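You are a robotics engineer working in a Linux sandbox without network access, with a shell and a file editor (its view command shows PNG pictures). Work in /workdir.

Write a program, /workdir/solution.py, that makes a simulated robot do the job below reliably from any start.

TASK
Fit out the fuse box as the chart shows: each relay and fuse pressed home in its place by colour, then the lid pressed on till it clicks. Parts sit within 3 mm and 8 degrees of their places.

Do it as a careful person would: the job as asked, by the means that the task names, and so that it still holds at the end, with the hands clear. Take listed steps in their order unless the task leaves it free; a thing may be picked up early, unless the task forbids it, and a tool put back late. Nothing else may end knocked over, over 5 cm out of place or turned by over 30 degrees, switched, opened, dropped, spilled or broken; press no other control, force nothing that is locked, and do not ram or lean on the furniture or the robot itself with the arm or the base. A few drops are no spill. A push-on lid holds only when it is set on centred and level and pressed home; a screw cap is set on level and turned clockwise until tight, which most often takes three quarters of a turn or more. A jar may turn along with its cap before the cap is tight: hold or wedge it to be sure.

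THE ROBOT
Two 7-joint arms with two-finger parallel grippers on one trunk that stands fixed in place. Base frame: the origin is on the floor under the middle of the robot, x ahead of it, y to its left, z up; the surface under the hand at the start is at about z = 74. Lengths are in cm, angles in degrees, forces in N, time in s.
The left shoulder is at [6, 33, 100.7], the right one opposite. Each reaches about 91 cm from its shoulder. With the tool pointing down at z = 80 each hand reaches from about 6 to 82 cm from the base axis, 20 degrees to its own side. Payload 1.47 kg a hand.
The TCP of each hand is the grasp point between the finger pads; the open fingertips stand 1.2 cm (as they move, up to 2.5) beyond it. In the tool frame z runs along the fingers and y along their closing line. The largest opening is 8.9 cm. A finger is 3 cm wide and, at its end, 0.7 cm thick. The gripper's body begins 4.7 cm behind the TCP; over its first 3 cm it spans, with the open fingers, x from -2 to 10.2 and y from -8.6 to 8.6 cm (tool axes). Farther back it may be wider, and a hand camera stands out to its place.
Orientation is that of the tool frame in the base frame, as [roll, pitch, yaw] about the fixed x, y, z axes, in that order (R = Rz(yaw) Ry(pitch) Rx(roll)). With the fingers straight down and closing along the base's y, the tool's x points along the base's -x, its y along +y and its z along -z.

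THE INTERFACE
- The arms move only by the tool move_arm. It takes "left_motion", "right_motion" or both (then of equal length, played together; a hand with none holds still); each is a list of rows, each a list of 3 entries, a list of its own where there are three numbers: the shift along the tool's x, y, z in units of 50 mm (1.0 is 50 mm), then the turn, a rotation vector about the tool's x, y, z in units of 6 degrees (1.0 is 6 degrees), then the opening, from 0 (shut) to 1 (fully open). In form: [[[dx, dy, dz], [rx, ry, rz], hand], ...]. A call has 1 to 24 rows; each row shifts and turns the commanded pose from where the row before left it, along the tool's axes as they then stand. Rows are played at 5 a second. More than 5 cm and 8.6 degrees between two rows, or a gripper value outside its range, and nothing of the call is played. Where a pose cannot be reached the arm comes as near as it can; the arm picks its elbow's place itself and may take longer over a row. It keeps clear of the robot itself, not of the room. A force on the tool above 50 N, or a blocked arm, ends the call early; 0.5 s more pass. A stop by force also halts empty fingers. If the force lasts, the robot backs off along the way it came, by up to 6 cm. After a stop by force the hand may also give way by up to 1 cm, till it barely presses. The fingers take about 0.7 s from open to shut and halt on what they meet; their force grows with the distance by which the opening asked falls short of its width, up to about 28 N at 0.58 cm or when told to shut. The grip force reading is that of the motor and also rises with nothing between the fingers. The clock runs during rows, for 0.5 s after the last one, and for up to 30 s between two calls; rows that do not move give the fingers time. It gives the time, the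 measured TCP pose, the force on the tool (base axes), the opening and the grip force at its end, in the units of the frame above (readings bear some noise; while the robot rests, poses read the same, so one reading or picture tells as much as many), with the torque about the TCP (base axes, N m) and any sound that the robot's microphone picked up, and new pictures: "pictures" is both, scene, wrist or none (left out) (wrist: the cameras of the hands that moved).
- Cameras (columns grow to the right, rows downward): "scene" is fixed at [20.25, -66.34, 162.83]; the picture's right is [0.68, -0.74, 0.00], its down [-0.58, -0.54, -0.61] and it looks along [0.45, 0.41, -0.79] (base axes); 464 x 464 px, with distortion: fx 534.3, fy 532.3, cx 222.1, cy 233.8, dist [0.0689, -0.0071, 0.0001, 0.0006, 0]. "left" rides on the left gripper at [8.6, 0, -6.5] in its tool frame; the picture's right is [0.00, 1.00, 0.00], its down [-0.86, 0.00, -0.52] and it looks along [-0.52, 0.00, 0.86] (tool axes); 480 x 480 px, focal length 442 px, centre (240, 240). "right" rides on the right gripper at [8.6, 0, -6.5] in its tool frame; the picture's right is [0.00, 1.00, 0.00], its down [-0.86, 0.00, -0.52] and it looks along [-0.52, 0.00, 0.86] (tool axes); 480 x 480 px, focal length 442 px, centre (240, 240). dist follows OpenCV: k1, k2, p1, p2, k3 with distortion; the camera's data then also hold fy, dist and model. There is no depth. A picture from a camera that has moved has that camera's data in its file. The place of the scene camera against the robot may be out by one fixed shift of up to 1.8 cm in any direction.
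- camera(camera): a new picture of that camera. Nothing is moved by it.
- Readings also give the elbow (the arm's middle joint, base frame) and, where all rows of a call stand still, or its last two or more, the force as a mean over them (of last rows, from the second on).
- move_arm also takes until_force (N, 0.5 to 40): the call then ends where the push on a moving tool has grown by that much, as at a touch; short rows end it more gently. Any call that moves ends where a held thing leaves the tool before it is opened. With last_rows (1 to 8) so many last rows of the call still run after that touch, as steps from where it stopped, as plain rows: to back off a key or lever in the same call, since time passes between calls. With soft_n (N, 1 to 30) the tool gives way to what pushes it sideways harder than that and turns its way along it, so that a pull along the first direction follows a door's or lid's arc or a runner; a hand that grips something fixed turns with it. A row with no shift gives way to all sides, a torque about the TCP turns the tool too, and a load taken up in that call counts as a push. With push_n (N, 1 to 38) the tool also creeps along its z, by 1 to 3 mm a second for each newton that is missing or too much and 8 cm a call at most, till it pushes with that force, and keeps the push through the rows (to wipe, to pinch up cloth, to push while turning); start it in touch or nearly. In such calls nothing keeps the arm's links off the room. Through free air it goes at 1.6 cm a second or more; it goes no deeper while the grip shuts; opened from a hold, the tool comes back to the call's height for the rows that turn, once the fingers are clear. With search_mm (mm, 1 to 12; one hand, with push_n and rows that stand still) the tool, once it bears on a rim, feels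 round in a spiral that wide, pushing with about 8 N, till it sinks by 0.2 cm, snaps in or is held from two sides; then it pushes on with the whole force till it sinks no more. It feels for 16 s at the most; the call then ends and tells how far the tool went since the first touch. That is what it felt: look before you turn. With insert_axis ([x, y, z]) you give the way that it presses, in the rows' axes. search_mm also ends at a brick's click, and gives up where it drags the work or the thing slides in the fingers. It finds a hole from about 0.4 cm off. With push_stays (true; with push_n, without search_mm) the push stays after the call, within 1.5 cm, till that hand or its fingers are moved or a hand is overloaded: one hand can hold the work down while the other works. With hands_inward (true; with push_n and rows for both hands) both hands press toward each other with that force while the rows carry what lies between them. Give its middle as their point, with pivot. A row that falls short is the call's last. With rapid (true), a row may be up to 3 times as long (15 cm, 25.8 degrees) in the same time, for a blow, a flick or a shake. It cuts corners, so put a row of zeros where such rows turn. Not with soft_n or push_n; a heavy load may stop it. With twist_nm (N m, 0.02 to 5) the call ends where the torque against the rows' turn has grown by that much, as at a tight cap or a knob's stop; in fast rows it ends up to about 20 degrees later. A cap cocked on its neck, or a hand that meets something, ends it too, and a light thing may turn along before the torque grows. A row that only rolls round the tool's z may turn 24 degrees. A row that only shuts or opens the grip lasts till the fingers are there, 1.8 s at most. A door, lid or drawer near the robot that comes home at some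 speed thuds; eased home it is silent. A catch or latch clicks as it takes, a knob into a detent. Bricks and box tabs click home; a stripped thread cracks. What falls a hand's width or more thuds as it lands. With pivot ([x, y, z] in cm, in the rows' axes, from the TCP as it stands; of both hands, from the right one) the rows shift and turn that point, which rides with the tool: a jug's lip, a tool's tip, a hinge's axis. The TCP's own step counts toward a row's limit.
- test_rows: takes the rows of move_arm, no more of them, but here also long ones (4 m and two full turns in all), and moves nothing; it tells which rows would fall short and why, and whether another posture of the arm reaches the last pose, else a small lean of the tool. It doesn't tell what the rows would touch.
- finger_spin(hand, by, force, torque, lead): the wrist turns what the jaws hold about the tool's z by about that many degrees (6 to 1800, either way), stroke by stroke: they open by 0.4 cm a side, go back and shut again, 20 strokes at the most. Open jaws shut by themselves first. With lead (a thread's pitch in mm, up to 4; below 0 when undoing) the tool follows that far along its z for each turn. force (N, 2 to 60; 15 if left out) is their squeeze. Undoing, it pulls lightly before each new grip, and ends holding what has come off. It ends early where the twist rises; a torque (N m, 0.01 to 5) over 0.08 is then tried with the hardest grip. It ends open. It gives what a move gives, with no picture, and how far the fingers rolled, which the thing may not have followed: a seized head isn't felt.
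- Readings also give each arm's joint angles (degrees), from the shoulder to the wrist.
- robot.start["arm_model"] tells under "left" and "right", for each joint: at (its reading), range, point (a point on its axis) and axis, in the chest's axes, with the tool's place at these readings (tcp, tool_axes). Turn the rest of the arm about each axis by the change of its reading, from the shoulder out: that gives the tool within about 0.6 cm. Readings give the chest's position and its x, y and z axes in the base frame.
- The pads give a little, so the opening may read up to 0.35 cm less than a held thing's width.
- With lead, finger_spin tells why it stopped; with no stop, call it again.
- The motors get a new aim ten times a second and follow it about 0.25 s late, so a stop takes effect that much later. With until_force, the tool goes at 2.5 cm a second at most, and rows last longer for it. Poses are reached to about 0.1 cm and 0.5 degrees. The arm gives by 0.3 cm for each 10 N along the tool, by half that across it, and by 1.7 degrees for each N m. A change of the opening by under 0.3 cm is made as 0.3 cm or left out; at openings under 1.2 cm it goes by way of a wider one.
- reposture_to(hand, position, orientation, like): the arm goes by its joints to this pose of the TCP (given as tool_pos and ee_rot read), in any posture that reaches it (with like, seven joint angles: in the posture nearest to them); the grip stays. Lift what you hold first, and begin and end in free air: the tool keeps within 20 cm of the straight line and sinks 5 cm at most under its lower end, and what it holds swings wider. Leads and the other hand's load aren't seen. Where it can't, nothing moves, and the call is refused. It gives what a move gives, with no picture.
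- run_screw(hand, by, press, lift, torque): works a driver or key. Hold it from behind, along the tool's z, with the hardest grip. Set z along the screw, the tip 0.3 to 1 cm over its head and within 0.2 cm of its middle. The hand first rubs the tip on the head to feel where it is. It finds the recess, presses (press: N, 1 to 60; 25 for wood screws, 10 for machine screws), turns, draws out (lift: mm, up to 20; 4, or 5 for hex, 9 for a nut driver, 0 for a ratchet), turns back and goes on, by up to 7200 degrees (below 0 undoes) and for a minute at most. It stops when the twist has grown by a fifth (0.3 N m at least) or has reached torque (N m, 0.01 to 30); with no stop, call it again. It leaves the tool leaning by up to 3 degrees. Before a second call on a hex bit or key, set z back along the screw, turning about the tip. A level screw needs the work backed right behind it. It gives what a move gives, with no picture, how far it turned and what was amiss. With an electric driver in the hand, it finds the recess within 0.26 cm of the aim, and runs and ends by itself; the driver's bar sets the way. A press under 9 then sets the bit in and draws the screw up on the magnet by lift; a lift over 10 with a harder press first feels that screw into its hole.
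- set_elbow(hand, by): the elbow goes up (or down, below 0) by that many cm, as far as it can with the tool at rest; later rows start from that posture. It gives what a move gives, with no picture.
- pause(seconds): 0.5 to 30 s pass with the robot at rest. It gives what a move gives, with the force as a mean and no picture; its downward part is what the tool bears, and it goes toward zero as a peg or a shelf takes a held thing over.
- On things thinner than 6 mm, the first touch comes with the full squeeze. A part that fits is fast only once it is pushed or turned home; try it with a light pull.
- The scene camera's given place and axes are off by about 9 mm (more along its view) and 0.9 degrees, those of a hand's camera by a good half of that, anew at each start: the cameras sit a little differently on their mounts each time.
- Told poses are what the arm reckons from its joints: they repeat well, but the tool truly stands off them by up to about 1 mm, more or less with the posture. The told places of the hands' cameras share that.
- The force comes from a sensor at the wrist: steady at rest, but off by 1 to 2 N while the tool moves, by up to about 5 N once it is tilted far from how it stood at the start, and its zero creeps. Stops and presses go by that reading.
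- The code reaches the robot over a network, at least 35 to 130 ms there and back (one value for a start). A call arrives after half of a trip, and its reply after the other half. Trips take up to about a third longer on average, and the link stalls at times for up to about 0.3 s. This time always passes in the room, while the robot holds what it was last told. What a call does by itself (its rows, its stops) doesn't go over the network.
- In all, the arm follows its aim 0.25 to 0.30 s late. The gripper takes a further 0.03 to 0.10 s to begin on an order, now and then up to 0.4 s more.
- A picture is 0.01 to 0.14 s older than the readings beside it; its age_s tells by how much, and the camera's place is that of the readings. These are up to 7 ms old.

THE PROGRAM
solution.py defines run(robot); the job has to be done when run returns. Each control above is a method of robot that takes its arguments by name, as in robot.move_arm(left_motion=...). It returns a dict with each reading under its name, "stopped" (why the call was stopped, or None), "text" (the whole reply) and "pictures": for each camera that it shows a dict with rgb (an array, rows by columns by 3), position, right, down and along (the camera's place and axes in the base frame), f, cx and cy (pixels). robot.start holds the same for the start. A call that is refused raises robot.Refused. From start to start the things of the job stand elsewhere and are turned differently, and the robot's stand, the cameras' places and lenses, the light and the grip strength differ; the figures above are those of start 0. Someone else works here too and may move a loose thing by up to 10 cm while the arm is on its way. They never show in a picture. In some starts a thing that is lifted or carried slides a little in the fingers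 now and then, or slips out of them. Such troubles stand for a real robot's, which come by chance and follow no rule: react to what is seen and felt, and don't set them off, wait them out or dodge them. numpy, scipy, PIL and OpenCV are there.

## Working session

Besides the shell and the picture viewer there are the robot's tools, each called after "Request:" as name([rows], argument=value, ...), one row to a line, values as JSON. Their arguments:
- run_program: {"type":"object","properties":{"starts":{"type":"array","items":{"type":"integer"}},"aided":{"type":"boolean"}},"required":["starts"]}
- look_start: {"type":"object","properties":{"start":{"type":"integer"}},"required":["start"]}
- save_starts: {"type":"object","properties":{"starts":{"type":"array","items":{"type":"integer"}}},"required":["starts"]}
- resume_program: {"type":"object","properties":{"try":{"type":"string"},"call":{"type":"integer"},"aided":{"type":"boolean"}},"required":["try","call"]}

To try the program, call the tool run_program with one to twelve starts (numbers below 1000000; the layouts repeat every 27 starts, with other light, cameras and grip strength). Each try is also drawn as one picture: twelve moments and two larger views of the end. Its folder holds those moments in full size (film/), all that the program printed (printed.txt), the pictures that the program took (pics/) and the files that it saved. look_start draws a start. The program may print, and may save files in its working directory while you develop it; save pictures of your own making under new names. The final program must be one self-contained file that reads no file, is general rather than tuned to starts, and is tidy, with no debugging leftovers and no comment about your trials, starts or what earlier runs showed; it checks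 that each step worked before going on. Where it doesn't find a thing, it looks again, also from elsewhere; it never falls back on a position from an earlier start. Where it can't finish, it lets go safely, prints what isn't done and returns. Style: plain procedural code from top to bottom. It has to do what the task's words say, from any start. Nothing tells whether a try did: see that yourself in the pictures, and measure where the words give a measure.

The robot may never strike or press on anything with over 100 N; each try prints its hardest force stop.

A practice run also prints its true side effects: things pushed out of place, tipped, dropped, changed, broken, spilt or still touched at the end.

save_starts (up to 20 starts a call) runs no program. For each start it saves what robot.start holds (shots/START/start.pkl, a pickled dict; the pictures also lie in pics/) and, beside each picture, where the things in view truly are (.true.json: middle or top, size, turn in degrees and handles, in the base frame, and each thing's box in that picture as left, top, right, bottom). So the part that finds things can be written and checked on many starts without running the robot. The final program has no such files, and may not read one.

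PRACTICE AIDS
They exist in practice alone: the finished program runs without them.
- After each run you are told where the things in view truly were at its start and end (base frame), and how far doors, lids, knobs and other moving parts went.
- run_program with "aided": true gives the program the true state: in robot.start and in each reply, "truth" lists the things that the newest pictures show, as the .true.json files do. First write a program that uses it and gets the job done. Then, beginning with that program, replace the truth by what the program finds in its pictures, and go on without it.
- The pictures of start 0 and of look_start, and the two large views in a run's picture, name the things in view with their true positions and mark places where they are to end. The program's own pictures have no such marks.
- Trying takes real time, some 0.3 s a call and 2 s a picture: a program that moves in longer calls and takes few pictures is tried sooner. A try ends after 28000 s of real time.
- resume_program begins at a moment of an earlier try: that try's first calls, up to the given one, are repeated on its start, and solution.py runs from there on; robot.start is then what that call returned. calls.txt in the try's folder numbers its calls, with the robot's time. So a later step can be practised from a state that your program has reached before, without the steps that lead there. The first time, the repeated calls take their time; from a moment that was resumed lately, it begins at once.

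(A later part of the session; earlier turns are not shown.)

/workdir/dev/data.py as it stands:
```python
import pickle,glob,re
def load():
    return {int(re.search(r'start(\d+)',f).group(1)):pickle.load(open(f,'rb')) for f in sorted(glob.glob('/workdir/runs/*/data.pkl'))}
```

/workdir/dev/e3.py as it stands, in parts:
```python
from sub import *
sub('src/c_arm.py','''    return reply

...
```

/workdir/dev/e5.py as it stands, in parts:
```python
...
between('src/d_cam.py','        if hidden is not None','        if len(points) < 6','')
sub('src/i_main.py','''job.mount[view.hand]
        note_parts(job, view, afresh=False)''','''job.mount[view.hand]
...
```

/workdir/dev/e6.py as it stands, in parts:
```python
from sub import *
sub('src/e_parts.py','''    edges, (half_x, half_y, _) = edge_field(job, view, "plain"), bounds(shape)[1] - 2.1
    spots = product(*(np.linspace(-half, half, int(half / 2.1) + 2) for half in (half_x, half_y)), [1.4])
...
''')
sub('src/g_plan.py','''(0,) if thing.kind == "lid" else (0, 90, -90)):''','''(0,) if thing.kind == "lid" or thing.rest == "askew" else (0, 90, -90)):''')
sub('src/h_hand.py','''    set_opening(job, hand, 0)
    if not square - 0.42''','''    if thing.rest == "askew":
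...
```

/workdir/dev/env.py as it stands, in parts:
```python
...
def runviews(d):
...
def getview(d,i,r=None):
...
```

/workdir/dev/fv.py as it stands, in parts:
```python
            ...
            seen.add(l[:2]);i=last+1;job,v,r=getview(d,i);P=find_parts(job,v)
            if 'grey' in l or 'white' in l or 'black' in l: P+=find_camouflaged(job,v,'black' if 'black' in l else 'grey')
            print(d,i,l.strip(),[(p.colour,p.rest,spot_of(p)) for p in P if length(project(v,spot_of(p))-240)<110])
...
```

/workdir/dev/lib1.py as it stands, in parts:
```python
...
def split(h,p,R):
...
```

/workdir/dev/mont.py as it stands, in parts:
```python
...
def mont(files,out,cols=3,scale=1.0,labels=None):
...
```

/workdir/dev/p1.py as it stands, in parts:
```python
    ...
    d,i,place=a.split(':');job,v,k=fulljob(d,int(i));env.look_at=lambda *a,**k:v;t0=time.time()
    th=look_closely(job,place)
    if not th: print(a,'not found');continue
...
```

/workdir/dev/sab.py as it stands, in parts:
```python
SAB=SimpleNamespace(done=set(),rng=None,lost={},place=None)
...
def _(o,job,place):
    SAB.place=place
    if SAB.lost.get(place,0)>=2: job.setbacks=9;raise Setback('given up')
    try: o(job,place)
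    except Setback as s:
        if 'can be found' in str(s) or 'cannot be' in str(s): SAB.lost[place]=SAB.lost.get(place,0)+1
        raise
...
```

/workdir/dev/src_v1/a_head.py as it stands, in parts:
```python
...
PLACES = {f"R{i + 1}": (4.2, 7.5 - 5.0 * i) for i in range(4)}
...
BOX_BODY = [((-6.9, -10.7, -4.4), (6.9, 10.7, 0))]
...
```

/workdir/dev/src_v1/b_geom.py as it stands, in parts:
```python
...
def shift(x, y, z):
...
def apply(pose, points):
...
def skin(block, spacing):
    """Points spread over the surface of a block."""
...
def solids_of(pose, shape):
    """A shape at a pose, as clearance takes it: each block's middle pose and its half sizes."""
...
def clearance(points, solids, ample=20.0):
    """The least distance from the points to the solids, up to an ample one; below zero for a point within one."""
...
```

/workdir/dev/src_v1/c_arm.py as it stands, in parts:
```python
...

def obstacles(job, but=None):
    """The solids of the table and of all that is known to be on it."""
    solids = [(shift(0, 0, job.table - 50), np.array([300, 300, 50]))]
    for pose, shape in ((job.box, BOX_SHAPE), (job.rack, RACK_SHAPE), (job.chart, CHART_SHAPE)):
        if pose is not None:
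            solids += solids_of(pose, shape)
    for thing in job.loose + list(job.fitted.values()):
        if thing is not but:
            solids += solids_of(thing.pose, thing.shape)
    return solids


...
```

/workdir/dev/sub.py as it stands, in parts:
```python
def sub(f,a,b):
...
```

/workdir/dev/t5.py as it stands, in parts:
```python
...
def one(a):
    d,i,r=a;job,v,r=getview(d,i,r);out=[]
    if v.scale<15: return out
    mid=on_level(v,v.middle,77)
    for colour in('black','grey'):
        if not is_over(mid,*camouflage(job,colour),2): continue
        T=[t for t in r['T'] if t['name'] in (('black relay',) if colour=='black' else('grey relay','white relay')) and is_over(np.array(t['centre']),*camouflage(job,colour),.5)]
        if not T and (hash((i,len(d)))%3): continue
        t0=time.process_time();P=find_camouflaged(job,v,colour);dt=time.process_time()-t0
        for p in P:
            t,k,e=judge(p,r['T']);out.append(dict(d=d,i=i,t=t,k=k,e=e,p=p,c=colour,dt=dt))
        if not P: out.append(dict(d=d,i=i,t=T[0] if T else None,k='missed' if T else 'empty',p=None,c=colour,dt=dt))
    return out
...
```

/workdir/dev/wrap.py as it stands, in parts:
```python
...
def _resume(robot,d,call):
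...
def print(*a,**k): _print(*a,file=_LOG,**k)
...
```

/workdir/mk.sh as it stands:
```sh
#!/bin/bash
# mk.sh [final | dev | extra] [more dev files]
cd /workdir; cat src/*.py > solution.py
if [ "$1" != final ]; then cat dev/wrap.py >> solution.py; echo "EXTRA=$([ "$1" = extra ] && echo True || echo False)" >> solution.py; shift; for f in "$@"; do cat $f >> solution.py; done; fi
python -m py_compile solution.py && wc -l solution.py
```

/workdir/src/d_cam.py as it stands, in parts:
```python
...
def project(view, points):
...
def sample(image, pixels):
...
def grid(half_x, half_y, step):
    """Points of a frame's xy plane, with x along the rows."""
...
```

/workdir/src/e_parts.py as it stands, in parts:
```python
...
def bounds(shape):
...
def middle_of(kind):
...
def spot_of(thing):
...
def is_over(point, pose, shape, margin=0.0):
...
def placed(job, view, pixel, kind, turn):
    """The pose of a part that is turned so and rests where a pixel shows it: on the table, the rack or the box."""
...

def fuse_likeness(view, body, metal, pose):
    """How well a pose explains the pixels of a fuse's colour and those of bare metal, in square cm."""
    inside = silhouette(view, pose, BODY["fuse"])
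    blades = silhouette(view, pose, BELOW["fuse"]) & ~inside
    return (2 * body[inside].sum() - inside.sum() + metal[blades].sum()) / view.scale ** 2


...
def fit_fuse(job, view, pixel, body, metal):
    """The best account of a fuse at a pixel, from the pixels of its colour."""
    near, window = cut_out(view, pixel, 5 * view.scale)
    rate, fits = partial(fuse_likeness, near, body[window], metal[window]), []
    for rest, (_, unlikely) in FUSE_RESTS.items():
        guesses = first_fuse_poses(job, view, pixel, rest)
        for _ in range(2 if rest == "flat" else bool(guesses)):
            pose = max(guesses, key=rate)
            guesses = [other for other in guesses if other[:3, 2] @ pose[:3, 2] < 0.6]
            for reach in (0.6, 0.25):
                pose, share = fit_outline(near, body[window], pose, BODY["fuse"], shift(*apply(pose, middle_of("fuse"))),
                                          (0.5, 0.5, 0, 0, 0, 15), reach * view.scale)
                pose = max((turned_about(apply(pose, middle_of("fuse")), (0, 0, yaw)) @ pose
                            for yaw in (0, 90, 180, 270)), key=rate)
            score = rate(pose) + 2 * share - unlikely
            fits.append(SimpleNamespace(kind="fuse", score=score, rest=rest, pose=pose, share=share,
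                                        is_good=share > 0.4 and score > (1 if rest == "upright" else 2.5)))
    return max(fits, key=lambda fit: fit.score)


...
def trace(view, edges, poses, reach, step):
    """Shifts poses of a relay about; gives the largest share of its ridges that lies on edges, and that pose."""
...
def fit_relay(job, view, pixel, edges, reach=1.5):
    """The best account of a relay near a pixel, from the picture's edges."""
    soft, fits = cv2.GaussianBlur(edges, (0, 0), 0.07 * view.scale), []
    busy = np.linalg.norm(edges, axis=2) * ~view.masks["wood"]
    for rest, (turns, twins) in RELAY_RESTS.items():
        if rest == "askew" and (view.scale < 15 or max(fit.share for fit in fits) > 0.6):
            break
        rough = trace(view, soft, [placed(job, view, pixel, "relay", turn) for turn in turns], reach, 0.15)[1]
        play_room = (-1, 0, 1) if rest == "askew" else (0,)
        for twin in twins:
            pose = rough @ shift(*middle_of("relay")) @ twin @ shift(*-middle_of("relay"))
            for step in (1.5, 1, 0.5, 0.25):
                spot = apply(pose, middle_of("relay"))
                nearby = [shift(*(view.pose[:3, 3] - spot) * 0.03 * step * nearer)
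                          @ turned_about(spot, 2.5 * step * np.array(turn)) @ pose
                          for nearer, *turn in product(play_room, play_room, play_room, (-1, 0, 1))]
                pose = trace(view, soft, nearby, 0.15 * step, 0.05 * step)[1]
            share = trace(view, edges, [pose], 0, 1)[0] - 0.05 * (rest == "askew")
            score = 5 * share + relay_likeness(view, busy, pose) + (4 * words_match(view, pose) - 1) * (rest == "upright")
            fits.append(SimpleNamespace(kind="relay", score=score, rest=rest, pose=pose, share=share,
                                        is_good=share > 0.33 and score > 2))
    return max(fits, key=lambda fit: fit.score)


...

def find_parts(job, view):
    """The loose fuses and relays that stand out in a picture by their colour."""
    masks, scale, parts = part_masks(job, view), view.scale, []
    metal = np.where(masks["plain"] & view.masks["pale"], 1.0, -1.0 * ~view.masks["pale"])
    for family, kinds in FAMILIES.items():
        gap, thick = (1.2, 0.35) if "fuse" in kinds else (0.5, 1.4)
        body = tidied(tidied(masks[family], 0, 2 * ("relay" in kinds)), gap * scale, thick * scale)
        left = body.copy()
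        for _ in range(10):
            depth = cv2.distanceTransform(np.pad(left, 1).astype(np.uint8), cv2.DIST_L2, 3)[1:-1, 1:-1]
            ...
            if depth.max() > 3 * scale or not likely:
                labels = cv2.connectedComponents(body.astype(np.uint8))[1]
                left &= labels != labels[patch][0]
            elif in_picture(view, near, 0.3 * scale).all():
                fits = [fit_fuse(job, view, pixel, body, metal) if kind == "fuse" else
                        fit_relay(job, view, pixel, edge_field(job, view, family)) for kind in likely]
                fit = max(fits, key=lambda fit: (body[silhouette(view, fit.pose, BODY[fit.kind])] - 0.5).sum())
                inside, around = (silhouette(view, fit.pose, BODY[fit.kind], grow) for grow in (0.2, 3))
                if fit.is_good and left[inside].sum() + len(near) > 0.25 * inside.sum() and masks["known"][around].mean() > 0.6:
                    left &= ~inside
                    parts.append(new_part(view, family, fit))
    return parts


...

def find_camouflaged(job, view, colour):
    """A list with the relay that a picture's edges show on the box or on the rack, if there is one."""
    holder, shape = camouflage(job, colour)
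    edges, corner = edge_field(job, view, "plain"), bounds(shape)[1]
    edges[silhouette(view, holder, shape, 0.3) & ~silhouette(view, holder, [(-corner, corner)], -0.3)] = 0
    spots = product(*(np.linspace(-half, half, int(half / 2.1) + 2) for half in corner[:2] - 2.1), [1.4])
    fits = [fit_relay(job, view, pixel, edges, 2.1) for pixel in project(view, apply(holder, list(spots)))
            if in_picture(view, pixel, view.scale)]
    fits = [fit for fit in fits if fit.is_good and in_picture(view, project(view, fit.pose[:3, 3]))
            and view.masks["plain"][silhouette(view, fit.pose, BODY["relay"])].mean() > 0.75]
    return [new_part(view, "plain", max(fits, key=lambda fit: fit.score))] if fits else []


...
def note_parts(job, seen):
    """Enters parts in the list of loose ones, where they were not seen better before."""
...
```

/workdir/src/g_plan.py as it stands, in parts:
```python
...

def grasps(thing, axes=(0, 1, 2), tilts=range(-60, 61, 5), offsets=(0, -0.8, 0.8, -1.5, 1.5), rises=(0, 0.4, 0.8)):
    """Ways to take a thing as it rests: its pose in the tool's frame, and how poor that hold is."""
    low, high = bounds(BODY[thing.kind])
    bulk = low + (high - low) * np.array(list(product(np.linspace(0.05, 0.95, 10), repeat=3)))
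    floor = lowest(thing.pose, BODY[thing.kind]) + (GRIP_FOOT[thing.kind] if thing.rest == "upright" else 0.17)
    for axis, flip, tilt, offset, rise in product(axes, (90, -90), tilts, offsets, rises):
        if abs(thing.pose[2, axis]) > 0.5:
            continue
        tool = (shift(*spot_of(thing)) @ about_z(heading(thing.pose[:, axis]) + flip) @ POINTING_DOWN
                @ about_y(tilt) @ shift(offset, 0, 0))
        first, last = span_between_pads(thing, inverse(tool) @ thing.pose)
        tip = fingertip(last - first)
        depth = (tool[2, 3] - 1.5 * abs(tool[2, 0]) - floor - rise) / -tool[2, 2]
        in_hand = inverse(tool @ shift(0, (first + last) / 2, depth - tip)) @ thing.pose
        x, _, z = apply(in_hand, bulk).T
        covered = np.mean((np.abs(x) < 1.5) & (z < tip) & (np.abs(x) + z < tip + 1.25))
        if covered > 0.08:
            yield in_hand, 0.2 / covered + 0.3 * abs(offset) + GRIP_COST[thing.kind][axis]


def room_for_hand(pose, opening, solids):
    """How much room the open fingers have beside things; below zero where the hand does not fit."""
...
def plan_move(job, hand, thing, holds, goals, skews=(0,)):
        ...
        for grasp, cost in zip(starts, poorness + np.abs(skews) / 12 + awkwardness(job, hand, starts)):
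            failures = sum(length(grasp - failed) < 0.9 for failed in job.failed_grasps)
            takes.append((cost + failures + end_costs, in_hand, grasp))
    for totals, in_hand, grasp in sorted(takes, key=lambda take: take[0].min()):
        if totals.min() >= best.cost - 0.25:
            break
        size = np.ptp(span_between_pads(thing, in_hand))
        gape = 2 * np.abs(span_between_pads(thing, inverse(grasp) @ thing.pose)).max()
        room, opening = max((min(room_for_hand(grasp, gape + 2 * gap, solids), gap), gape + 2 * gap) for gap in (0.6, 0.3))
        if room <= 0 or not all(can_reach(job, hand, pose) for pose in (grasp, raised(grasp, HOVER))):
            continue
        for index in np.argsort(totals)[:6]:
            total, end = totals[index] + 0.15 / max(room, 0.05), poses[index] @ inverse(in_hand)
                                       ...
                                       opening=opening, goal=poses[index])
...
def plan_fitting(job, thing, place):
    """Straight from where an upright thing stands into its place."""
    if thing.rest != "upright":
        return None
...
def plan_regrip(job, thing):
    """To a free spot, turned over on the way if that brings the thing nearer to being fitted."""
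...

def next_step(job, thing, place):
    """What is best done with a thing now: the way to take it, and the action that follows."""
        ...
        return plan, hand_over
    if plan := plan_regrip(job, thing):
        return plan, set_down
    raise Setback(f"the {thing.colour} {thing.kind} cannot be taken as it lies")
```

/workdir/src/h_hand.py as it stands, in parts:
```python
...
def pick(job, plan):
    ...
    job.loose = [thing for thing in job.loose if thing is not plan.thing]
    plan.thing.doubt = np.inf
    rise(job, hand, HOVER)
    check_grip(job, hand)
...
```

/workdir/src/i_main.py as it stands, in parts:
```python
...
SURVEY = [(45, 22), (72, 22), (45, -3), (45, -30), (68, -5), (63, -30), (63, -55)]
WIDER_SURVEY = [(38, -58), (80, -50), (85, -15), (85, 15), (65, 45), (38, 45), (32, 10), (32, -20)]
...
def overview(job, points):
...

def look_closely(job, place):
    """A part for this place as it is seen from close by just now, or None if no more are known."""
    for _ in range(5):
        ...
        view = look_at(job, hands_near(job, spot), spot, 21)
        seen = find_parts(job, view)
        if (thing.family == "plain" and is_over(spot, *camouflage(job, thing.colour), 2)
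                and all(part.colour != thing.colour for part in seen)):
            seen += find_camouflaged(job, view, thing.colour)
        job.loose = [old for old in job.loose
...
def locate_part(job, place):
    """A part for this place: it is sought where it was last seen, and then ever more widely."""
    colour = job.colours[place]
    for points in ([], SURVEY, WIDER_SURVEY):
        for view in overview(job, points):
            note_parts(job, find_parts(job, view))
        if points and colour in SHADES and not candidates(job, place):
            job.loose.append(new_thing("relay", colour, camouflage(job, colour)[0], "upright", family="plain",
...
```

```bash
cd /workdir/dev && cat > e7.py <<'E'
from sub import *
P='src/e_parts.py'
sub(P,'''is_good=share > 0.4 and score > (1 if rest == "upright" else 2.5)))
    return max(fits, key=lambda fit: fit.score)''','''quality=min(share / 0.4, score / (1 if rest == "upright" else 2.5))))
    return best_of(fits)''')
sub(P,'''is_good=share > 0.33 and score > 2))
    return max(fits, key=lambda fit: fit.score)''','''quality=min(share / 0.33, score / 2)))
    return best_of(fits)''')
sub(P,'''def fuse_likeness(''','''def best_of(fits):
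    """The fit with the highest score, of the convincing ones if there are any: those have a quality over one."""
    return max(fits, key=lambda fit: (fit.quality > 1, fit.score))


def fuse_likeness(''')
sub(P,'''            share = trace(view, edges, [pose], 0, 1)[0] - 0.05 * (rest == "askew")
''','''            supported = placed(job, view, project(view, apply(pose, middle_of("relay"))), "relay", pose)
            pose = supported if rest == "askew" and supported[2, 3] > pose[2, 3] else pose
            share = trace(view, edges, [pose], 0, 1)[0] - 0.08 * (rest == "askew")
''')
sub(P,'''def find_parts(job, view):
    """The loose fuses and relays that stand out in a picture by their colour."""''','''def find_parts(job, view, quality=1.0):
    """The loose fuses and relays that stand out in a picture by their colour, and fit with this quality."""''')
sub(P,'''                if fit.is_good and left[inside].sum() + len(near) > 0.25 * inside.sum() and masks["known"][around].mean() > 0.6:''','''                if (fit.quality > quality and left[inside].sum() + len(near) > 0.25 * inside.sum()
                        and masks["known"][around].mean() > 0.6 * quality):''')
sub(P,'def find_camouflaged(job, view, colour):','def find_camouflaged(job, view, colour, quality):')
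sub(P,'if fit.is_good and in_picture','if fit.quality > quality and in_picture')
sub(P,'max(fits, key=lambda fit: fit.score))] if fits','best_of(fits))] if fits')
M='src/i_main.py'
sub(M,'def look_closely(job, place):','def look_closely(job, place, quality):')
sub(M,'seen = find_parts(job, view)','seen = find_parts(job, view, quality)')
sub(M,'find_camouflaged(job, view, thing.colour)','find_camouflaged(job, view, thing.colour, quality)')
sub(M,'''ever more widely."""
    colour = job.colours[place]
    for points in ([], SURVEY, WIDER_SURVEY):
        for view in overview(job, points):
            note_parts(job, find_parts(job, view))
''','''ever more widely."""
    colour = job.colours[place]
    for points, quality in (([], 1), (SURVEY, 1), (WIDER_SURVEY, 1), (SURVEY + WIDER_SURVEY, 0.5)):
        for view in overview(job, points):
            note_parts(job, [part for part in find_parts(job, view, quality) if quality == 1 or part.colour == colour])
''')
sub(M,'look_closely(job, place):\n            return','look_closely(job, place, quality):\n            return')
G='src/g_plan.py'
sub(G,'rises=(0, 0.4, 0.8)','rises=(0, 0.4, 0.8, 1.3)')
sub(G,'''        room, opening = max((min(room_for_hand(grasp, gape + 2 * gap, solids), gap), gape + 2 * gap) for gap in (0.6, 0.3))''','''        room, opening = max((min(room_for_hand(grasp, gape + 2 * gap, solids), gap), gape + 2 * gap)
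                            for gap in (0.6, 0.3, 0.15))''')
sub(G,'''    """Straight from where an upright thing stands into its place."""
    if thing.rest != "upright":''','''    """Straight from where an upright thing stands into its place; one that is loose on the box may be cocked."""
    if thing.rest != "upright" or is_over(spot_of(thing), job.box, BOX_BODY):''')
sub(G,'''def next_step(''','''def neighbours(job, thing):
    """The job's own things that may keep the fingers off a thing, the nearest first."""
    points = apply(thing.pose, skin(bounds(thing.shape), 0.5))
    gaps = [(clearance(points, solids_of(other.pose, other.shape)), other) for other in known_things(job)
            if other is not thing and other.colour in job.colours.values()]
    return [other for gap, other in sorted(gaps, key=lambda entry: entry[0]) if gap < 2.5]


def next_step(''')
sub(G,'''    if plan := plan_regrip(job, thing):
        return plan, set_down
''','''    for movable in [thing] + (neighbours(job, thing) if job.setbacks and place != "lid" else []):
        if plan := plan_regrip(job, movable):
            return plan, set_down
''')
C='src/c_arm.py'
sub(C,'''def obstacles(''','''def known_things(job):
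    return job.loose + list(job.fitted.values())


def obstacles(''')
sub(C,'for thing in job.loose + list(job.fitted.values()):','for thing in known_things(job):')
sub('src/h_hand.py','''    plan.thing.doubt = np.inf
''','''    job.fitted = {place: thing for place, thing in job.fitted.items() if thing is not plan.thing}
    plan.thing.doubt = np.inf
''')
E
python e7.py; sed -i 's/look_closely(job,place)/look_closely(job,place,1)/; s/th=look_closely/job.setbacks=1;th=look_closely/' p1.py; sed -i 's/find_camouflaged(job,v,colour)/find_camouflaged(job,v,colour,1)/' t5.py;  sed -i "s/else 'grey')/else 'grey',1)/" fv.py
python p1.py 018_start7:30:R2 018_start7:50:F9 018_start21:60:F4 018_start5:74:F4 018_start10:31:R2 018_start13:29:R2 018_start2:79:F1 018_start18:29:R2
python - <<'E'
from env import *
for i in (65,67,68,69,70):
    job,v,r=getview('018_start7',i);print([(p.rest,spot_of(p)) for p in find_parts(job,v,.5) if p.colour=='red'])
job,v,r=getview('018_start18',29);print([(p.colour,p.rest,spot_of(p)) for p in find_camouflaged(job,v,'grey',.5)])
E
```

```text
018_start7:30:R2 k 169 flat set_down grey relay left 4.8 4.0 16
018_start7:50:F9 k 472 flat set_down blue fuse right 2.3 2.090000000000007 12
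018_start21:60:F4 k 664 upright set_down yellow fuse right 1.6 2.090000000000001 8
018_start5:74:F4 k 800 upright set_down black relay right 2.1 4.0 6
018_start10:31:R2 not found
018_start13:29:R2 k 160 upside down set_down grey relay left 6.5 3.4000000000000035 24
018_start2:79:F1 k 676 upright fit_in green fuse right 4.0 1.4900000000000007 2
018_start18:29:R2 not found
[('on end', array([ 52.32, -34.95,  75.46]))]
[('on end', array([ 52.02, -34.65,  75.46]))]
[]
[('on end', array([ 52.32, -34.9 ,  75.46]))]
[]
[('grey', 'flat', array([57.71, 19.09, 77.1 ]))]
```

```bash
cd /workdir && ./mk.sh dev
```

```text
1761 solution.py
```

Request:
run_program(starts=[38,41,43,44,46,47,48,50,51,53])

```text
start 38: the program ran to its end; ended at 912 s after 492 calls; force stops 0; side effects: none; picture: runs/019_start38/film.png
truly, at the start (base frame, cm): green fuse middle [54.2, 8.5, 76.1], turned 90.0 degrees; blue fuse middle [58.8, 4.9, 76.1], turned 90.0 degrees; yellow fuse middle [43.2, 18.5, 74.4], turned 146.0 degrees; red fuse middle [58.8, 8.5, 76.1], turned 90.0 degrees; orange fuse middle [54.2, 1.3, 76.1], turned 90.0 degrees; orange fuse middle [63.8, 25.0, 74.4], turned 42.0 degrees; green fuse middle [54.2, 4.9, 76.1], turned 90.0 degrees; blue fuse middle [58.8, 1.3, 76.1], turned 90.0 degrees; yellow fuse middle [52.0, 20.3, 74.4], turned -98.0 degrees; black relay middle [72.6, 4.8, 75.4], turned -21.0 degrees; grey relay middle [72.8, 18.4, 75.4], turned 76.0 degrees; white relay middle [67.0, 0.7, 75.4], turned -94.0 degrees; brown relay middle [79.0, 13.7, 75.4], turned -27.0 degrees; fuse box lid middle [50.7, -51.0, 77.1], turned 74.0 degrees; purple fuse middle [58.8, 12.1, 76.1], turned 90.0 degrees
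truly, at the end (base frame, cm): orange fuse middle [58.6, -27.2, 78.9], turned 90.0 degrees; fuse box lid middle [63.0, -20.0, 80.3], turned -90.0 degrees
fitted 14 real 670 cpu 61

start 41: the program ran to its end; ended at 1323 s after 713 calls; force stops 0; side effects: none; picture: runs/019_start41/film.png
truly, at the start (base frame, cm): green fuse middle [42.1, 11.1, 74.4], turned 127.0 degrees; blue fuse middle [58.8, 9.9, 76.1], turned 90.0 degrees; yellow fuse middle [40.6, 15.7, 74.4], turned -92.0 degrees; red fuse middle [58.8, 13.5, 76.1], turned 90.0 degrees; orange fuse middle [54.2, 6.3, 76.1], turned 90.0 degrees; orange fuse middle [56.8, 25.3, 74.6], turned 90.0 degrees; green fuse middle [47.0, -0.9, 74.4], turned -87.0 degrees; blue fuse middle [57.9, 1.7, 74.4], turned -99.0 degrees; yellow fuse middle [41.4, 4.7, 74.4], turned 22.0 degrees; black relay middle [71.5, 11.0, 75.4], turned 144.0 degrees; grey relay middle [53.5, 32.7, 75.4], turned 48.0 degrees; white relay middle [66.5, 4.7, 75.4], turned -180.0 degrees; brown relay middle [73.5, 21.4, 75.4], turned -143.0 degrees; fuse box lid middle [57.1, -42.4, 77.1], turned 159.0 degrees; purple fuse middle [58.8, 17.1, 76.1], turned 90.0 degrees
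truly, at the end (base frame, cm): orange fuse middle [58.6, -22.2, 78.9], turned 90.0 degrees; fuse box lid middle [63.0, -15.0, 80.3], turned -90.0 degrees; purple fuse middle [58.8, 17.1, 76.1], turned 90.0 degrees
fitted 14 real 975 cpu 109

start 43: the program ran to its end; ended at 811 s after 445 calls; force stops 0; side effects: none; picture: runs/019_start43/film.png
truly, at the start (base frame, cm): green fuse middle [43.9, 0.5, 74.4], turned -103.0 degrees; blue fuse middle [58.8, -0.1, 76.1], turned 90.0 degrees; yellow fuse middle [50.6, 16.3, 74.4], turned 7.0 degrees; red fuse middle [58.8, 3.5, 76.1], turned 90.0 degrees; orange fuse middle [39.3, -10.6, 74.4], turned 94.0 degrees; orange fuse middle [58.8, 10.7, 76.1], turned 90.0 degrees; green fuse middle [54.2, -0.1, 76.1], turned 90.0 degrees; blue fuse middle [60.2, -10.4, 74.9], turned 90.0 degrees; yellow fuse middle [35.0, -3.9, 74.4], turned 10.0 degrees; black relay middle [76.3, -3.6, 75.9], turned 116.0 degrees; grey relay middle [61.5, 17.9, 75.4], turned 6.0 degrees; white relay middle [67.9, -7.1, 75.9], turned 96.0 degrees; brown relay middle [65.2, 0.9, 75.9], turned 112.0 degrees; fuse box lid middle [60.3, -63.4, 77.1], turned -98.0 degrees; purple fuse middle [58.8, 7.1, 76.1], turned 90.0 degrees
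truly, at the end (base frame, cm): red fuse middle [58.6, -28.6, 78.9], turned 90.0 degrees; fuse box lid middle [63.0, -25.0, 80.3], turned 90.0 degrees
fitted 14 real 605 cpu 53

start 44: the program ran to its end; ended at 902 s after 494 calls; force stops 0; side effects: none; picture: runs/019_start44/film.png
truly, at the start (base frame, cm): green fuse middle [40.5, 8.0, 74.4], turned 178.0 degrees; blue fuse middle [63.8, 9.9, 76.1], turned 90.0 degrees; yellow fuse middle [53.0, 20.4, 74.4], turned -41.0 degrees; red fuse middle [63.8, 13.5, 76.1], turned 90.0 degrees; orange fuse middle [53.6, -2.8, 74.4], turned 132.0 degrees; orange fuse middle [61.4, 24.7, 74.4], turned 95.0 degrees; green fuse middle [42.0, 2.4, 74.4], turned -161.0 degrees; blue fuse middle [63.8, 6.3, 76.1], turned 90.0 degrees; yellow fuse middle [50.8, 29.0, 74.4], turned -25.0 degrees; black relay middle [73.8, 6.8, 75.4], turned 37.0 degrees; grey relay middle [87.8, 11.9, 75.4], turned -2.0 degrees; white relay middle [72.0, 0.2, 75.5], turned 83.0 degrees; brown relay middle [69.8, 20.0, 75.9], turned 106.0 degrees; fuse box lid middle [60.8, -45.5, 77.1], turned -69.0 degrees; purple fuse middle [63.8, 17.1, 76.1], turned 90.0 degrees
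truly, at the end (base frame, cm): red fuse middle [63.6, -18.6, 78.9], turned 90.0 degrees; fuse box lid middle [68.0, -15.0, 80.3], turned 90.0 degrees; purple fuse middle [63.8, 17.1, 76.1], turned 90.0 degrees
fitted 14 real 652 cpu 51

start 46: the program ran to its end; ended at 1003 s after 520 calls; force stops 0; side effects: none; picture: runs/019_start46/film.png
truly, at the start (base frame, cm): green fuse middle [54.2, 18.5, 76.1], turned 90.0 degrees; blue fuse middle [58.8, 14.9, 76.1], turned 90.0 degrees; yellow fuse middle [54.2, 25.7, 76.1], turned 90.0 degrees; red fuse middle [58.8, 18.5, 76.1], turned 90.0 degrees; orange fuse middle [48.0, -1.9, 74.4], turned -97.0 degrees; orange fuse middle [66.3, 27.2, 74.4], turned 78.0 degrees; green fuse middle [36.2, 11.6, 74.4], turned -154.0 degrees; blue fuse middle [51.4, 4.4, 74.4], turned -15.0 degrees; yellow fuse middle [45.9, 21.3, 74.4], turned 4.0 degrees; black relay middle [79.0, 10.7, 75.4], turned 52.0 degrees; grey relay middle [65.5, 20.7, 75.4], turned -114.0 degrees; white relay middle [76.5, 3.3, 75.4], turned -108.0 degrees; brown relay middle [86.0, 12.1, 75.4], turned -93.0 degrees; fuse box lid middle [58.2, -40.5, 77.1], turned -162.0 degrees; purple fuse middle [58.8, 22.1, 76.1], turned 90.0 degrees
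truly, at the end (base frame, cm): red fuse middle [58.6, -13.6, 78.9], turned 90.0 degrees; fuse box lid middle [63.0, -10.0, 80.3], turned -90.0 degrees; purple fuse middle [58.8, 22.1, 76.1], turned 90.0 degrees
fitted 14 real 726 cpu 66

start 47: the program ran to its end; ended at 1004 s after 535 calls; force stops 0; side effects: none; picture: runs/019_start47/film.png
truly, at the start (base frame, cm): green fuse middle [59.2, 18.5, 76.1], turned 90.0 degrees; blue fuse middle [63.8, 14.9, 76.1], turned 90.0 degrees; yellow fuse middle [36.4, 25.2, 74.4], turned 154.0 degrees; red fuse middle [63.8, 18.5, 76.1], turned 90.0 degrees; orange fuse middle [52.9, -2.4, 74.4], turned -161.0 degrees; orange fuse middle [70.4, 33.6, 74.4], turned -162.0 degrees; green fuse middle [52.9, 7.5, 74.4], turned -35.0 degrees; blue fuse middle [68.4, 7.9, 74.4], turned -163.0 degrees; yellow fuse middle [40.5, 11.5, 74.4], turned -51.0 degrees; black relay middle [74.3, 13.1, 75.9], turned 88.0 degrees; grey relay middle [83.3, 20.9, 75.4], turned -75.0 degrees; white relay middle [77.5, 7.3, 75.4], turned 117.0 degrees; brown relay middle [74.8, 23.0, 75.9], turned 119.0 degrees; fuse box lid middle [71.2, -46.1, 77.1], turned 7.0 degrees; purple fuse middle [63.8, 22.1, 76.1], turned 90.0 degrees
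truly, at the end (base frame, cm): orange fuse middle [63.6, -17.2, 78.9], turned 90.0 degrees; fuse box lid middle [68.0, -10.0, 80.3], turned 90.0 degrees; purple fuse middle [63.8, 22.1, 76.1], turned 90.0 degrees
fitted 14 real 743 cpu 69

start 48: the program ran to its end; ended at 1166 s after 606 calls; force stops 0; side effects: none; picture: runs/019_start48/film.png
truly, at the start (base frame, cm): green fuse middle [45.0, 1.5, 74.4], turned 173.0 degrees; blue fuse middle [68.0, -1.1, 74.4], turned -2.0 degrees; yellow fuse middle [40.3, 0.7, 74.4], turned -93.0 degrees; red fuse middle [63.8, 3.5, 76.1], turned 90.0 degrees; orange fuse middle [52.6, -12.7, 74.4], turned -138.0 degrees; orange fuse middle [62.1, 15.3, 74.4], turned -69.0 degrees; green fuse middle [55.3, -0.7, 74.4], turned 1.0 degrees; blue fuse middle [61.2, -9.0, 74.4], turned -105.0 degrees; yellow fuse middle [47.7, 12.3, 74.4], turned 34.0 degrees; black relay middle [72.3, -2.3, 75.4], turned -100.0 degrees; grey relay middle [85.0, 3.8, 75.4], turned -48.0 degrees; white relay middle [80.2, -10.0, 75.4], turned 73.0 degrees; brown relay middle [78.1, 10.3, 75.4], turned 61.0 degrees; fuse box lid middle [58.9, -61.5, 77.1], turned 106.0 degrees; purple fuse middle [63.8, 7.1, 76.1], turned 90.0 degrees
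truly, at the end (base frame, cm): orange fuse middle [63.6, -32.2, 78.9], turned 90.0 degrees; fuse box lid middle [68.0, -25.0, 80.3], turned -90.0 degrees
fitted 14 real 840 cpu 79

start 50: the program ran to its end; ended at 895 s after 495 calls; force stops 0; side effects: none; picture: runs/019_start50/film.png
truly, at the start (base frame, cm): green fuse middle [54.2, 13.5, 76.1], turned 90.0 degrees; blue fuse middle [58.8, 9.9, 76.1], turned 90.0 degrees; yellow fuse middle [46.5, 15.0, 74.4], turned 58.0 degrees; red fuse middle [58.8, 13.5, 76.1], turned 90.0 degrees; orange fuse middle [54.2, 6.3, 76.1], turned 90.0 degrees; orange fuse middle [60.2, 31.9, 74.4], turned -157.0 degrees; green fuse middle [54.2, 9.9, 76.1], turned 90.0 degrees; blue fuse middle [58.8, 6.3, 76.1], turned 90.0 degrees; yellow fuse middle [50.3, 18.9, 74.4], turned 180.0 degrees; black relay middle [67.0, 12.2, 75.4], turned 52.0 degrees; grey relay middle [76.5, 24.4, 75.4], turned -135.0 degrees; white relay middle [76.1, -1.5, 75.9], turned 78.0 degrees; brown relay middle [68.0, 4.1, 75.4], turned -53.0 degrees; fuse box lid middle [68.7, -41.7, 77.1], turned 165.0 degrees; purple fuse middle [58.8, 17.1, 76.1], turned 90.0 degrees
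truly, at the end (base frame, cm): orange fuse middle [58.6, -22.2, 78.9], turned 90.0 degrees; fuse box lid middle [63.0, -15.0, 80.3], turned -90.0 degrees; purple fuse middle [58.8, 17.1, 76.1], turned 90.0 degrees
fitted 14 real 685 cpu 72

start 51: the program ran to its end; ended at 1007 s after 537 calls; force stops 0; side effects: none; picture: runs/019_start51/film.png
truly, at the start (base frame, cm): green fuse middle [54.2, 8.5, 76.1], turned 90.0 degrees; blue fuse middle [58.8, 4.9, 76.1], turned 90.0 degrees; yellow fuse middle [48.4, 8.6, 74.4], turned 1.0 degrees; red fuse middle [58.8, 8.5, 76.1], turned 90.0 degrees; orange fuse middle [54.2, 1.3, 76.1], turned 90.0 degrees; orange fuse middle [65.8, 25.2, 74.4], turned 106.0 degrees; green fuse middle [54.2, 4.9, 76.1], turned 90.0 degrees; blue fuse middle [58.8, 1.3, 76.1], turned 90.0 degrees; yellow fuse middle [51.7, 20.9, 74.4], turned 78.0 degrees; black relay middle [76.0, 7.1, 75.4], turned -111.0 degrees; grey relay middle [79.8, 17.3, 75.4], turned -102.0 degrees; white relay middle [68.3, 4.5, 75.4], turned -132.0 degrees; brown relay middle [72.7, 19.7, 75.4], turned 65.0 degrees; fuse box lid middle [57.3, -49.7, 77.1], turned -44.0 degrees; purple fuse middle [58.8, 12.1, 76.1], turned 90.0 degrees
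truly, at the end (base frame, cm): orange fuse middle [58.6, -27.2, 78.9], turned 90.0 degrees; fuse box lid middle [63.0, -20.0, 80.3], turned 90.0 degrees; purple fuse middle [58.8, 12.1, 76.1], turned 90.0 degrees
fitted 14 real 748 cpu 86

start 53: the program ran to its end; ended at 840 s after 464 calls; force stops 0; side effects: none; picture: runs/019_start53/film.png
truly, at the start (base frame, cm): green fuse middle [54.2, 13.5, 76.1], turned 90.0 degrees; blue fuse middle [58.8, 9.9, 76.1], turned 90.0 degrees; yellow fuse middle [48.1, 28.2, 74.4], turned 84.0 degrees; red fuse middle [58.8, 13.5, 76.1], turned 90.0 degrees; orange fuse middle [47.2, -1.7, 74.4], turned 19.0 degrees; orange fuse middle [65.4, 28.1, 74.4], turned 36.0 degrees; green fuse middle [49.2, 3.2, 74.4], turned -83.0 degrees; blue fuse middle [58.8, 6.3, 76.1], turned 90.0 degrees; yellow fuse middle [44.9, 10.9, 74.4], turned -118.0 degrees; black relay middle [67.7, 9.9, 75.9], turned 113.0 degrees; grey relay middle [80.5, 17.7, 75.4], turned -170.0 degrees; white relay middle [66.3, 3.1, 75.4], turned -23.0 degrees; brown relay middle [70.7, 17.7, 75.9], turned 70.0 degrees; fuse box lid middle [73.1, -48.6, 77.1], turned -138.0 degrees; purple fuse middle [58.8, 17.1, 76.1], turned 90.0 degrees; fuse chart middle [85.1, -12.2, 87.3], turned -88.0 degrees
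truly, at the end (base frame, cm): orange fuse middle [58.6, -22.2, 78.9], turned 90.0 degrees; fuse box lid middle [63.0, -15.0, 80.3], turned -90.0 degrees
fitted 14 real 625 cpu 56
```

```bash
cd /workdir/dev && python d1.py '019_*' | cut -c1-260; grep -h inspect ../runs/019_*/log.txt; cat > insp.py <<'E'
# insp.py pattern: the picture of the fitted box before the lid goes on
from env import *
I=[];L=[]
for d in sorted(glob.glob('/workdir/runs/'+sys.argv[1])):
    d=d.split('/')[-1];V=runviews(d);i=max(i for i,r in enumerate(V) if 'inspect_box' in r['where']);job,v,r=getview(d,i)
    px=project(v,apply(job.box_for[v.hand]@shift(0,0,2.3),grid(7,10.5,.06)))[::-1,::-1]
    I.append(np.clip(255*(sample(v.rgb,px)/255)**.7,0,255).astype(np.uint8)[...,::-1].copy());L.append(d[4:])
mont(I,'/workdir/v/a.png',4,1,L)
E
python insp.py '019_*'
```

```text
019_start38 R2 s nogrip s f; R3 s SLIP f
019_start41 R3 s s f SLIP s s noway f; F9 h SLIP h; F1 h SLIP h
019_start43 
019_start44 
019_start46 
019_start47 F7 f SLIP h
019_start48 
019_start50 R1 s f nogrip s f
019_start51 R2 s s nogrip s f
019_start53 
[868 c468] inspect 0.7 0.59 13 v44
[1285 c691] inspect 0.69 0.64 13 v68
[753 c422] inspect 0.64 0.65 13 v39
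[866 c475] inspect 0.67 0.67 13 v43
[965 c498] inspect 0.67 0.66 13 v44
[960 c509] inspect 0.58 0.63 13 v45
[1079 c559] inspect 0.64 0.6 13 v48
[859 c474] inspect 0.74 0.67 13 v44
[969 c516] inspect 0.66 0.64 13 v47
[796 c440] inspect 0.71 0.66 13 v40
```

View /workdir/v/a.png

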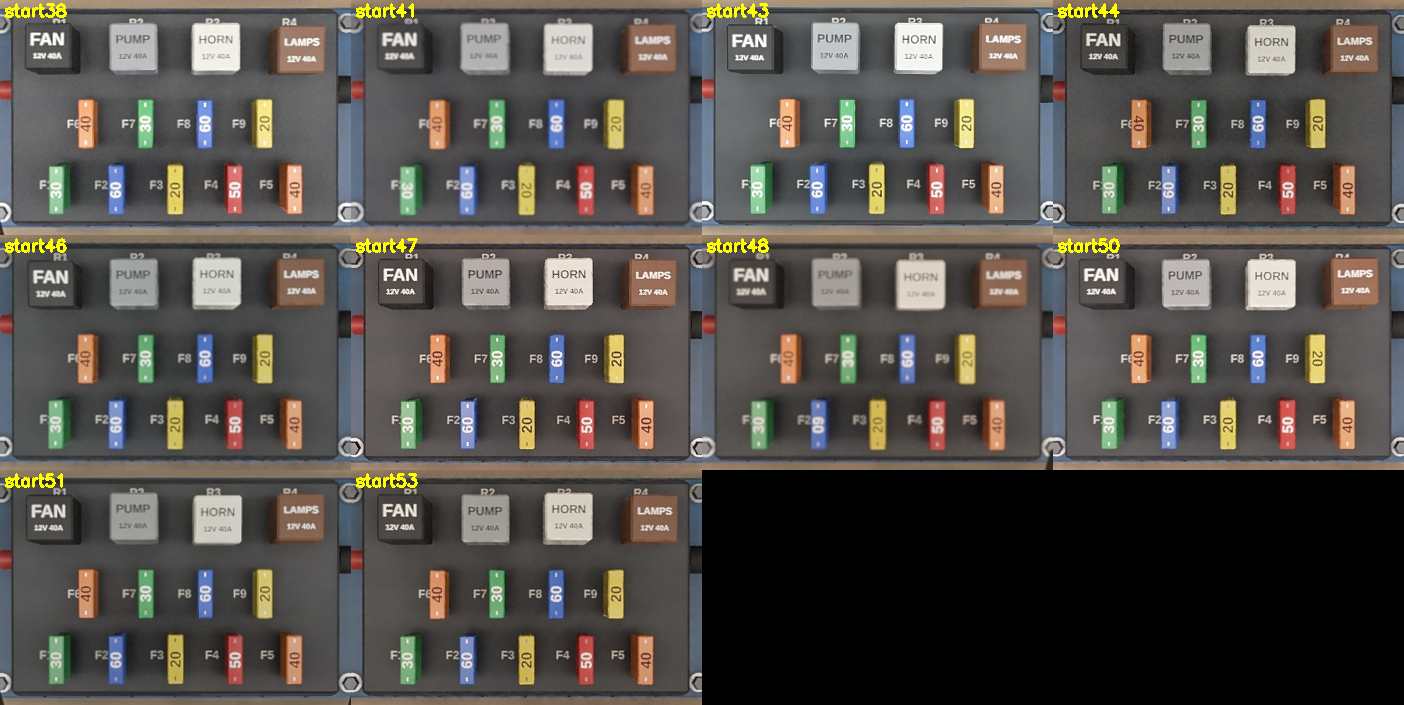

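View /workdir/runs/019_start41/film.png

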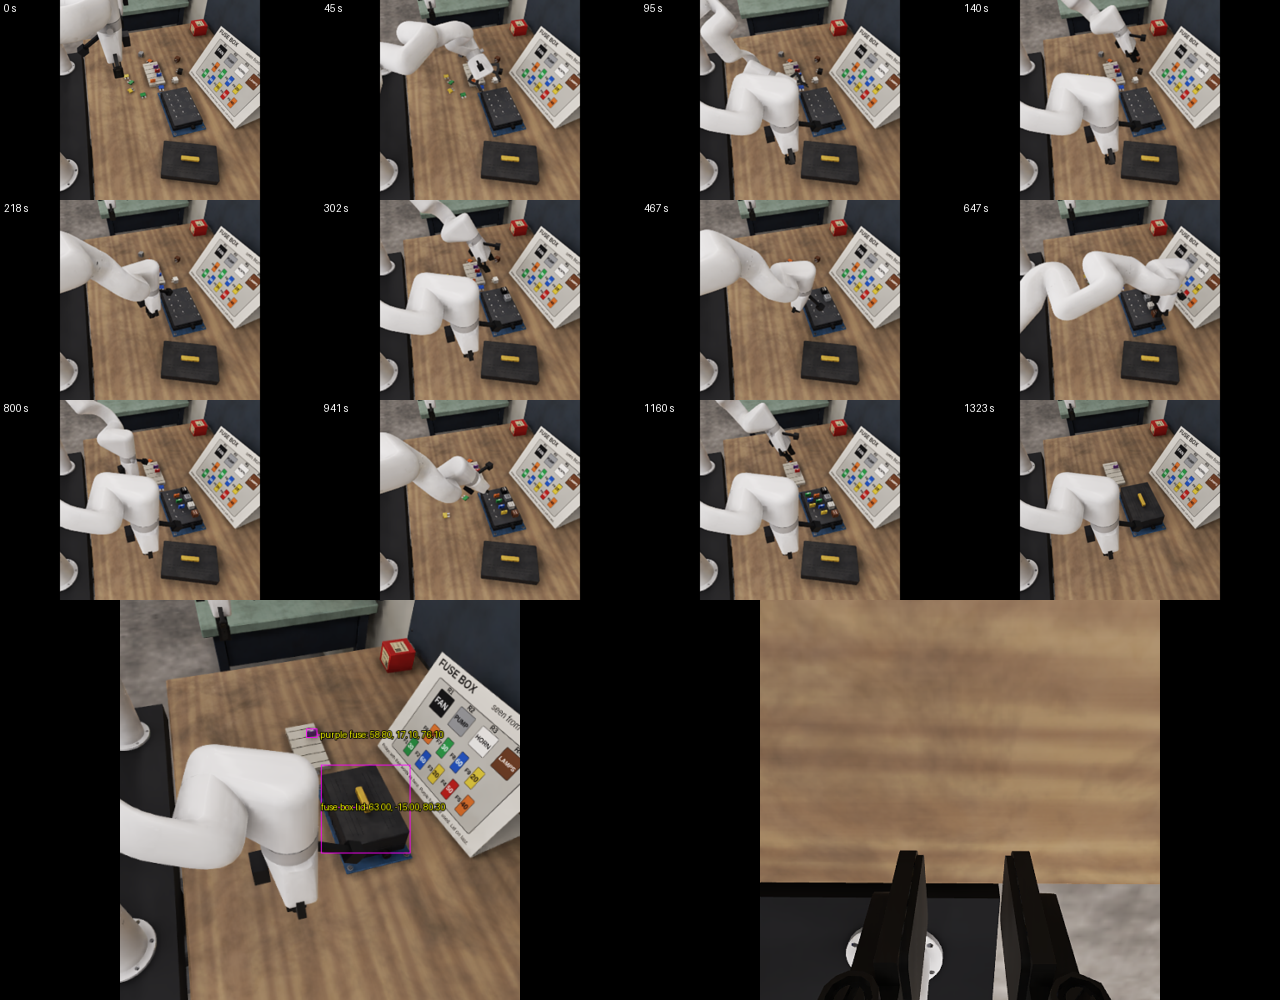

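```bash
cd /workdir/runs; for d in 019_*; do echo $d snaps $(grep -c "heard.*\(snap\|click\)" $d/log.txt) tips $(grep -c tips $d/log.txt) refused $(grep -c refused $d/log.txt) thud $(grep -c thud $d/log.txt) maxF $(grep -o " F [0-9]*" $d/log.txt | sort -k2 -n | tail -1); done; grep -B9 -A4 "no clear way" 019_start41/log.txt | cut -c1-210; grep -h "heard" 019_*/log.txt | sed 's/.*heard //; s/ F .*//' | sort | uniq -c; grep -B3 -A1 "no proper" 019_*/log.txt | cut -c1-170
```

```text
019_start38 snaps 14 tips 0 refused 1 thud 0 maxF F 31
019_start41 snaps 14 tips 0 refused 5 thud 0 maxF F 18
019_start43 snaps 14 tips 0 refused 0 thud 0 maxF F 31
019_start44 snaps 14 tips 0 refused 2 thud 0 maxF F 34
019_start46 snaps 14 tips 0 refused 0 thud 0 maxF F 25
019_start47 snaps 14 tips 1 refused 1 thud 0 maxF F 29
019_start48 snaps 14 tips 0 refused 0 thud 0 maxF F 30
019_start50 snaps 14 tips 0 refused 0 thud 0 maxF F 31
019_start51 snaps 14 tips 0 refused 0 thud 0 maxF F 36
019_start53 snaps 14 tips 0 refused 2 thud 0 maxF F 31
[358 c201]     closed left 2.79 28.1 [0.1, 0.3, 0.3]
[379 c212] R3 white upright [ 46.97 -18.03  76.43]  -> fit_in right cost 0.5 tilt -0 open 4.0 cpu 0 v31 k208
[388 c216]     closed right 2.79 27.9 [0.2, -0.2, -0.1]
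[392 c219] refused reposture_to right [15. 34.  0. 86.  0. 60. 12.] [14. 37. -0. 82.  0. 61. 14.] [ 65. -17.  86.] [ 67. -17.  86.]
R3: the relay slipped out of the right hand
[443 c253] R3 white upside down [ 62.21 -10.53  79.76]  -> set_down right cost 4.8 tilt 60 open 4.0 cpu 8 v40 k224
[461 c258]     closed right 2.79 27.7 [-0.4, 0.2, -0.8]
[481 c270] R3 white flat [ 46.99 -17.91  75.4 ]  -> set_down left cost 4.8 tilt 50 open 4.0 cpu 1 v41 k267
[495 c276]     closed left 2.79 28.2 [-0.3, 0.1, 1.8]
R3: the left hand has no clear way
[518 c289] R3 white upright [ 46.95 -18.11  76.43]  -> fit_in right cost 1.1 tilt 0 open 4.0 cpu 0 v42 k285
[526 c293]     closed right 2.79 28.1 [0.0, -0.2, -0.2]
[541 c299]     move_arm {'push_n': 30, 'search_mm': 4} stopped in row 10 (right hand): it sank and bears again, or is held fr | heard snap F 1 [[-0.02, 0.03, -0.84]]
[541 c299]     pushed [ 4.1  -2.46  0.35] 2.79 [-1.4, -0.3, 0.1]
     48 None
    140 snap
019_start38/log.txt-[208 c121]     pushed [ 4.27  7.57 -0.01] 2.79 [2.3, 0.9, 3.5]
019_start38/log.txt-[220 c127] R2 grey flat [72.66 17.85 75.4 ]  -> set_down left cost 5.0 tilt -30 open 4.0 cpu 1 v26 k123
019_start38/log.txt-[229 c131]     closed left 0.0 21.0 [-0.1, -0.1, -0.1]
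019_start38/log.txt:R2: the left hand has no proper grip on the grey relay
019_start38/log.txt-[240 c139] R2 grey flat [63.57 16.01 75.4 ]  -> set_down right cost 9.0 tilt -25 open 3.1 cpu 3 v28 k133
--
019_start50/log.txt-[151 c95]     move_arm {'until_force': 3} stopped in row 8 (left hand): the force on the tool changed by as much | heard None F 1 []
019_start50/log.txt-[161 c101] R1 black upright [45.01 -0.02 76.43]  -> fit_in right cost 0.6 tilt -0 open 4.0 cpu 0 v24 k97
019_start50/log.txt-[170 c106]     closed right 0.0 20.6 [0.0, -0.7, 0.0]
019_start50/log.txt:R1: the right hand has no proper grip on the black relay
019_start50/log.txt-[184 c115] R1 black flat [44.21  7.99 75.4 ]  -> set_down left cost 4.6 tilt -35 open 4.0 cpu 1 v26 k108
--
019_start51/log.txt-[262 c143]     closed left 3.73 27.4 [-0.1, 0.2, -0.2]
019_start51/log.txt-[282 c154] R2 grey flat [44.99  0.04 75.4 ]  -> set_down right cost 5.0 tilt -35 open 4.0 cpu 2 v29 k151
019_start51/log.txt-[295 c159]     closed right 0.0 22.9 [0.2, -1.4, -0.9]
019_start51/log.txt:R2: the right hand has no proper grip on the grey relay
019_start51/log.txt-[307 c168] R2 grey flat [38.35  4.58 75.4 ]  -> set_down right cost 5.7 tilt -35 open 4.0 cpu 2 v31 k161
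```

```bash
cd /workdir; grep -h " box \[" runs/01[6-9]*/log.txt | python -c "
import sys,re,numpy as np
Z=[[float(m.split()[2]) for m in re.findall(r'\[([^\]c]*)\]',l)[:2]] for l in sys.stdin];print(len(Z),np.min(Z,0),np.max(Z,0),np.mean(Z,0))"; grep -B6 -A1 tips runs/019_start47/log.txt | cut -c1-200
cat > dev/res.py <<'E'

RES=[('018_start21',664),('018_start5',800),('018_start7',472)]
def new_job(robot):
    def t(e): return next(r['t'] for r in pickle.load(open(f'/workdir/runs/{e[0]}/views.pkl','rb')) if r['call']>e[1])
    return _resume(robot,*min(RES,key=lambda e:abs(t(e)-robot.start['t'])))
def get_ready(job): pass
SAB.done=set(PLACES)
E
sed -i 's/SAB.lost.get(place,0)>=2/SAB.lost.get(place,0)>=8/' dev/sab.py; ./mk.sh dev dev/sab.py dev/res.py
```

```text
36 [78.34 78.33] [78.52 78.56] [78.44083333 78.45361111]
[402 c223]     move_arm {'push_n': 34} stopped in row 5 (left hand): the arm was blocked; the commanded pose  | heard None F 5 []
[406 c225]     move_arm {'push_n': 38} stopped in row 5 (left hand): the arm was blocked; the commanded pose  | heard None F 7 []
[410 c227]     move_arm {'push_n': 38} stopped in row 5 (left hand): the arm was blocked; the commanded pose  | heard None F 7 []
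[412 c228]     pushed [ 4.35 -7.5   0.27] 2.79 [-1.8, -5.3, -1.7]
[429 c238]     move_arm {'until_force': 4} stopped in row 9 (right hand): the force on the tool changed by as muc | heard None F 1 []
[434 c241]     move_arm {'push_n': 22} None | heard snap F 21 []
[437 c243]     tips True True
[442 c247] F6 orange flat [53.57 -2.26 74.41]  -> hand_over left cost 3.2 tilt -0 open 4.1 cpu 0 v32 k244
1793 solution.py
```

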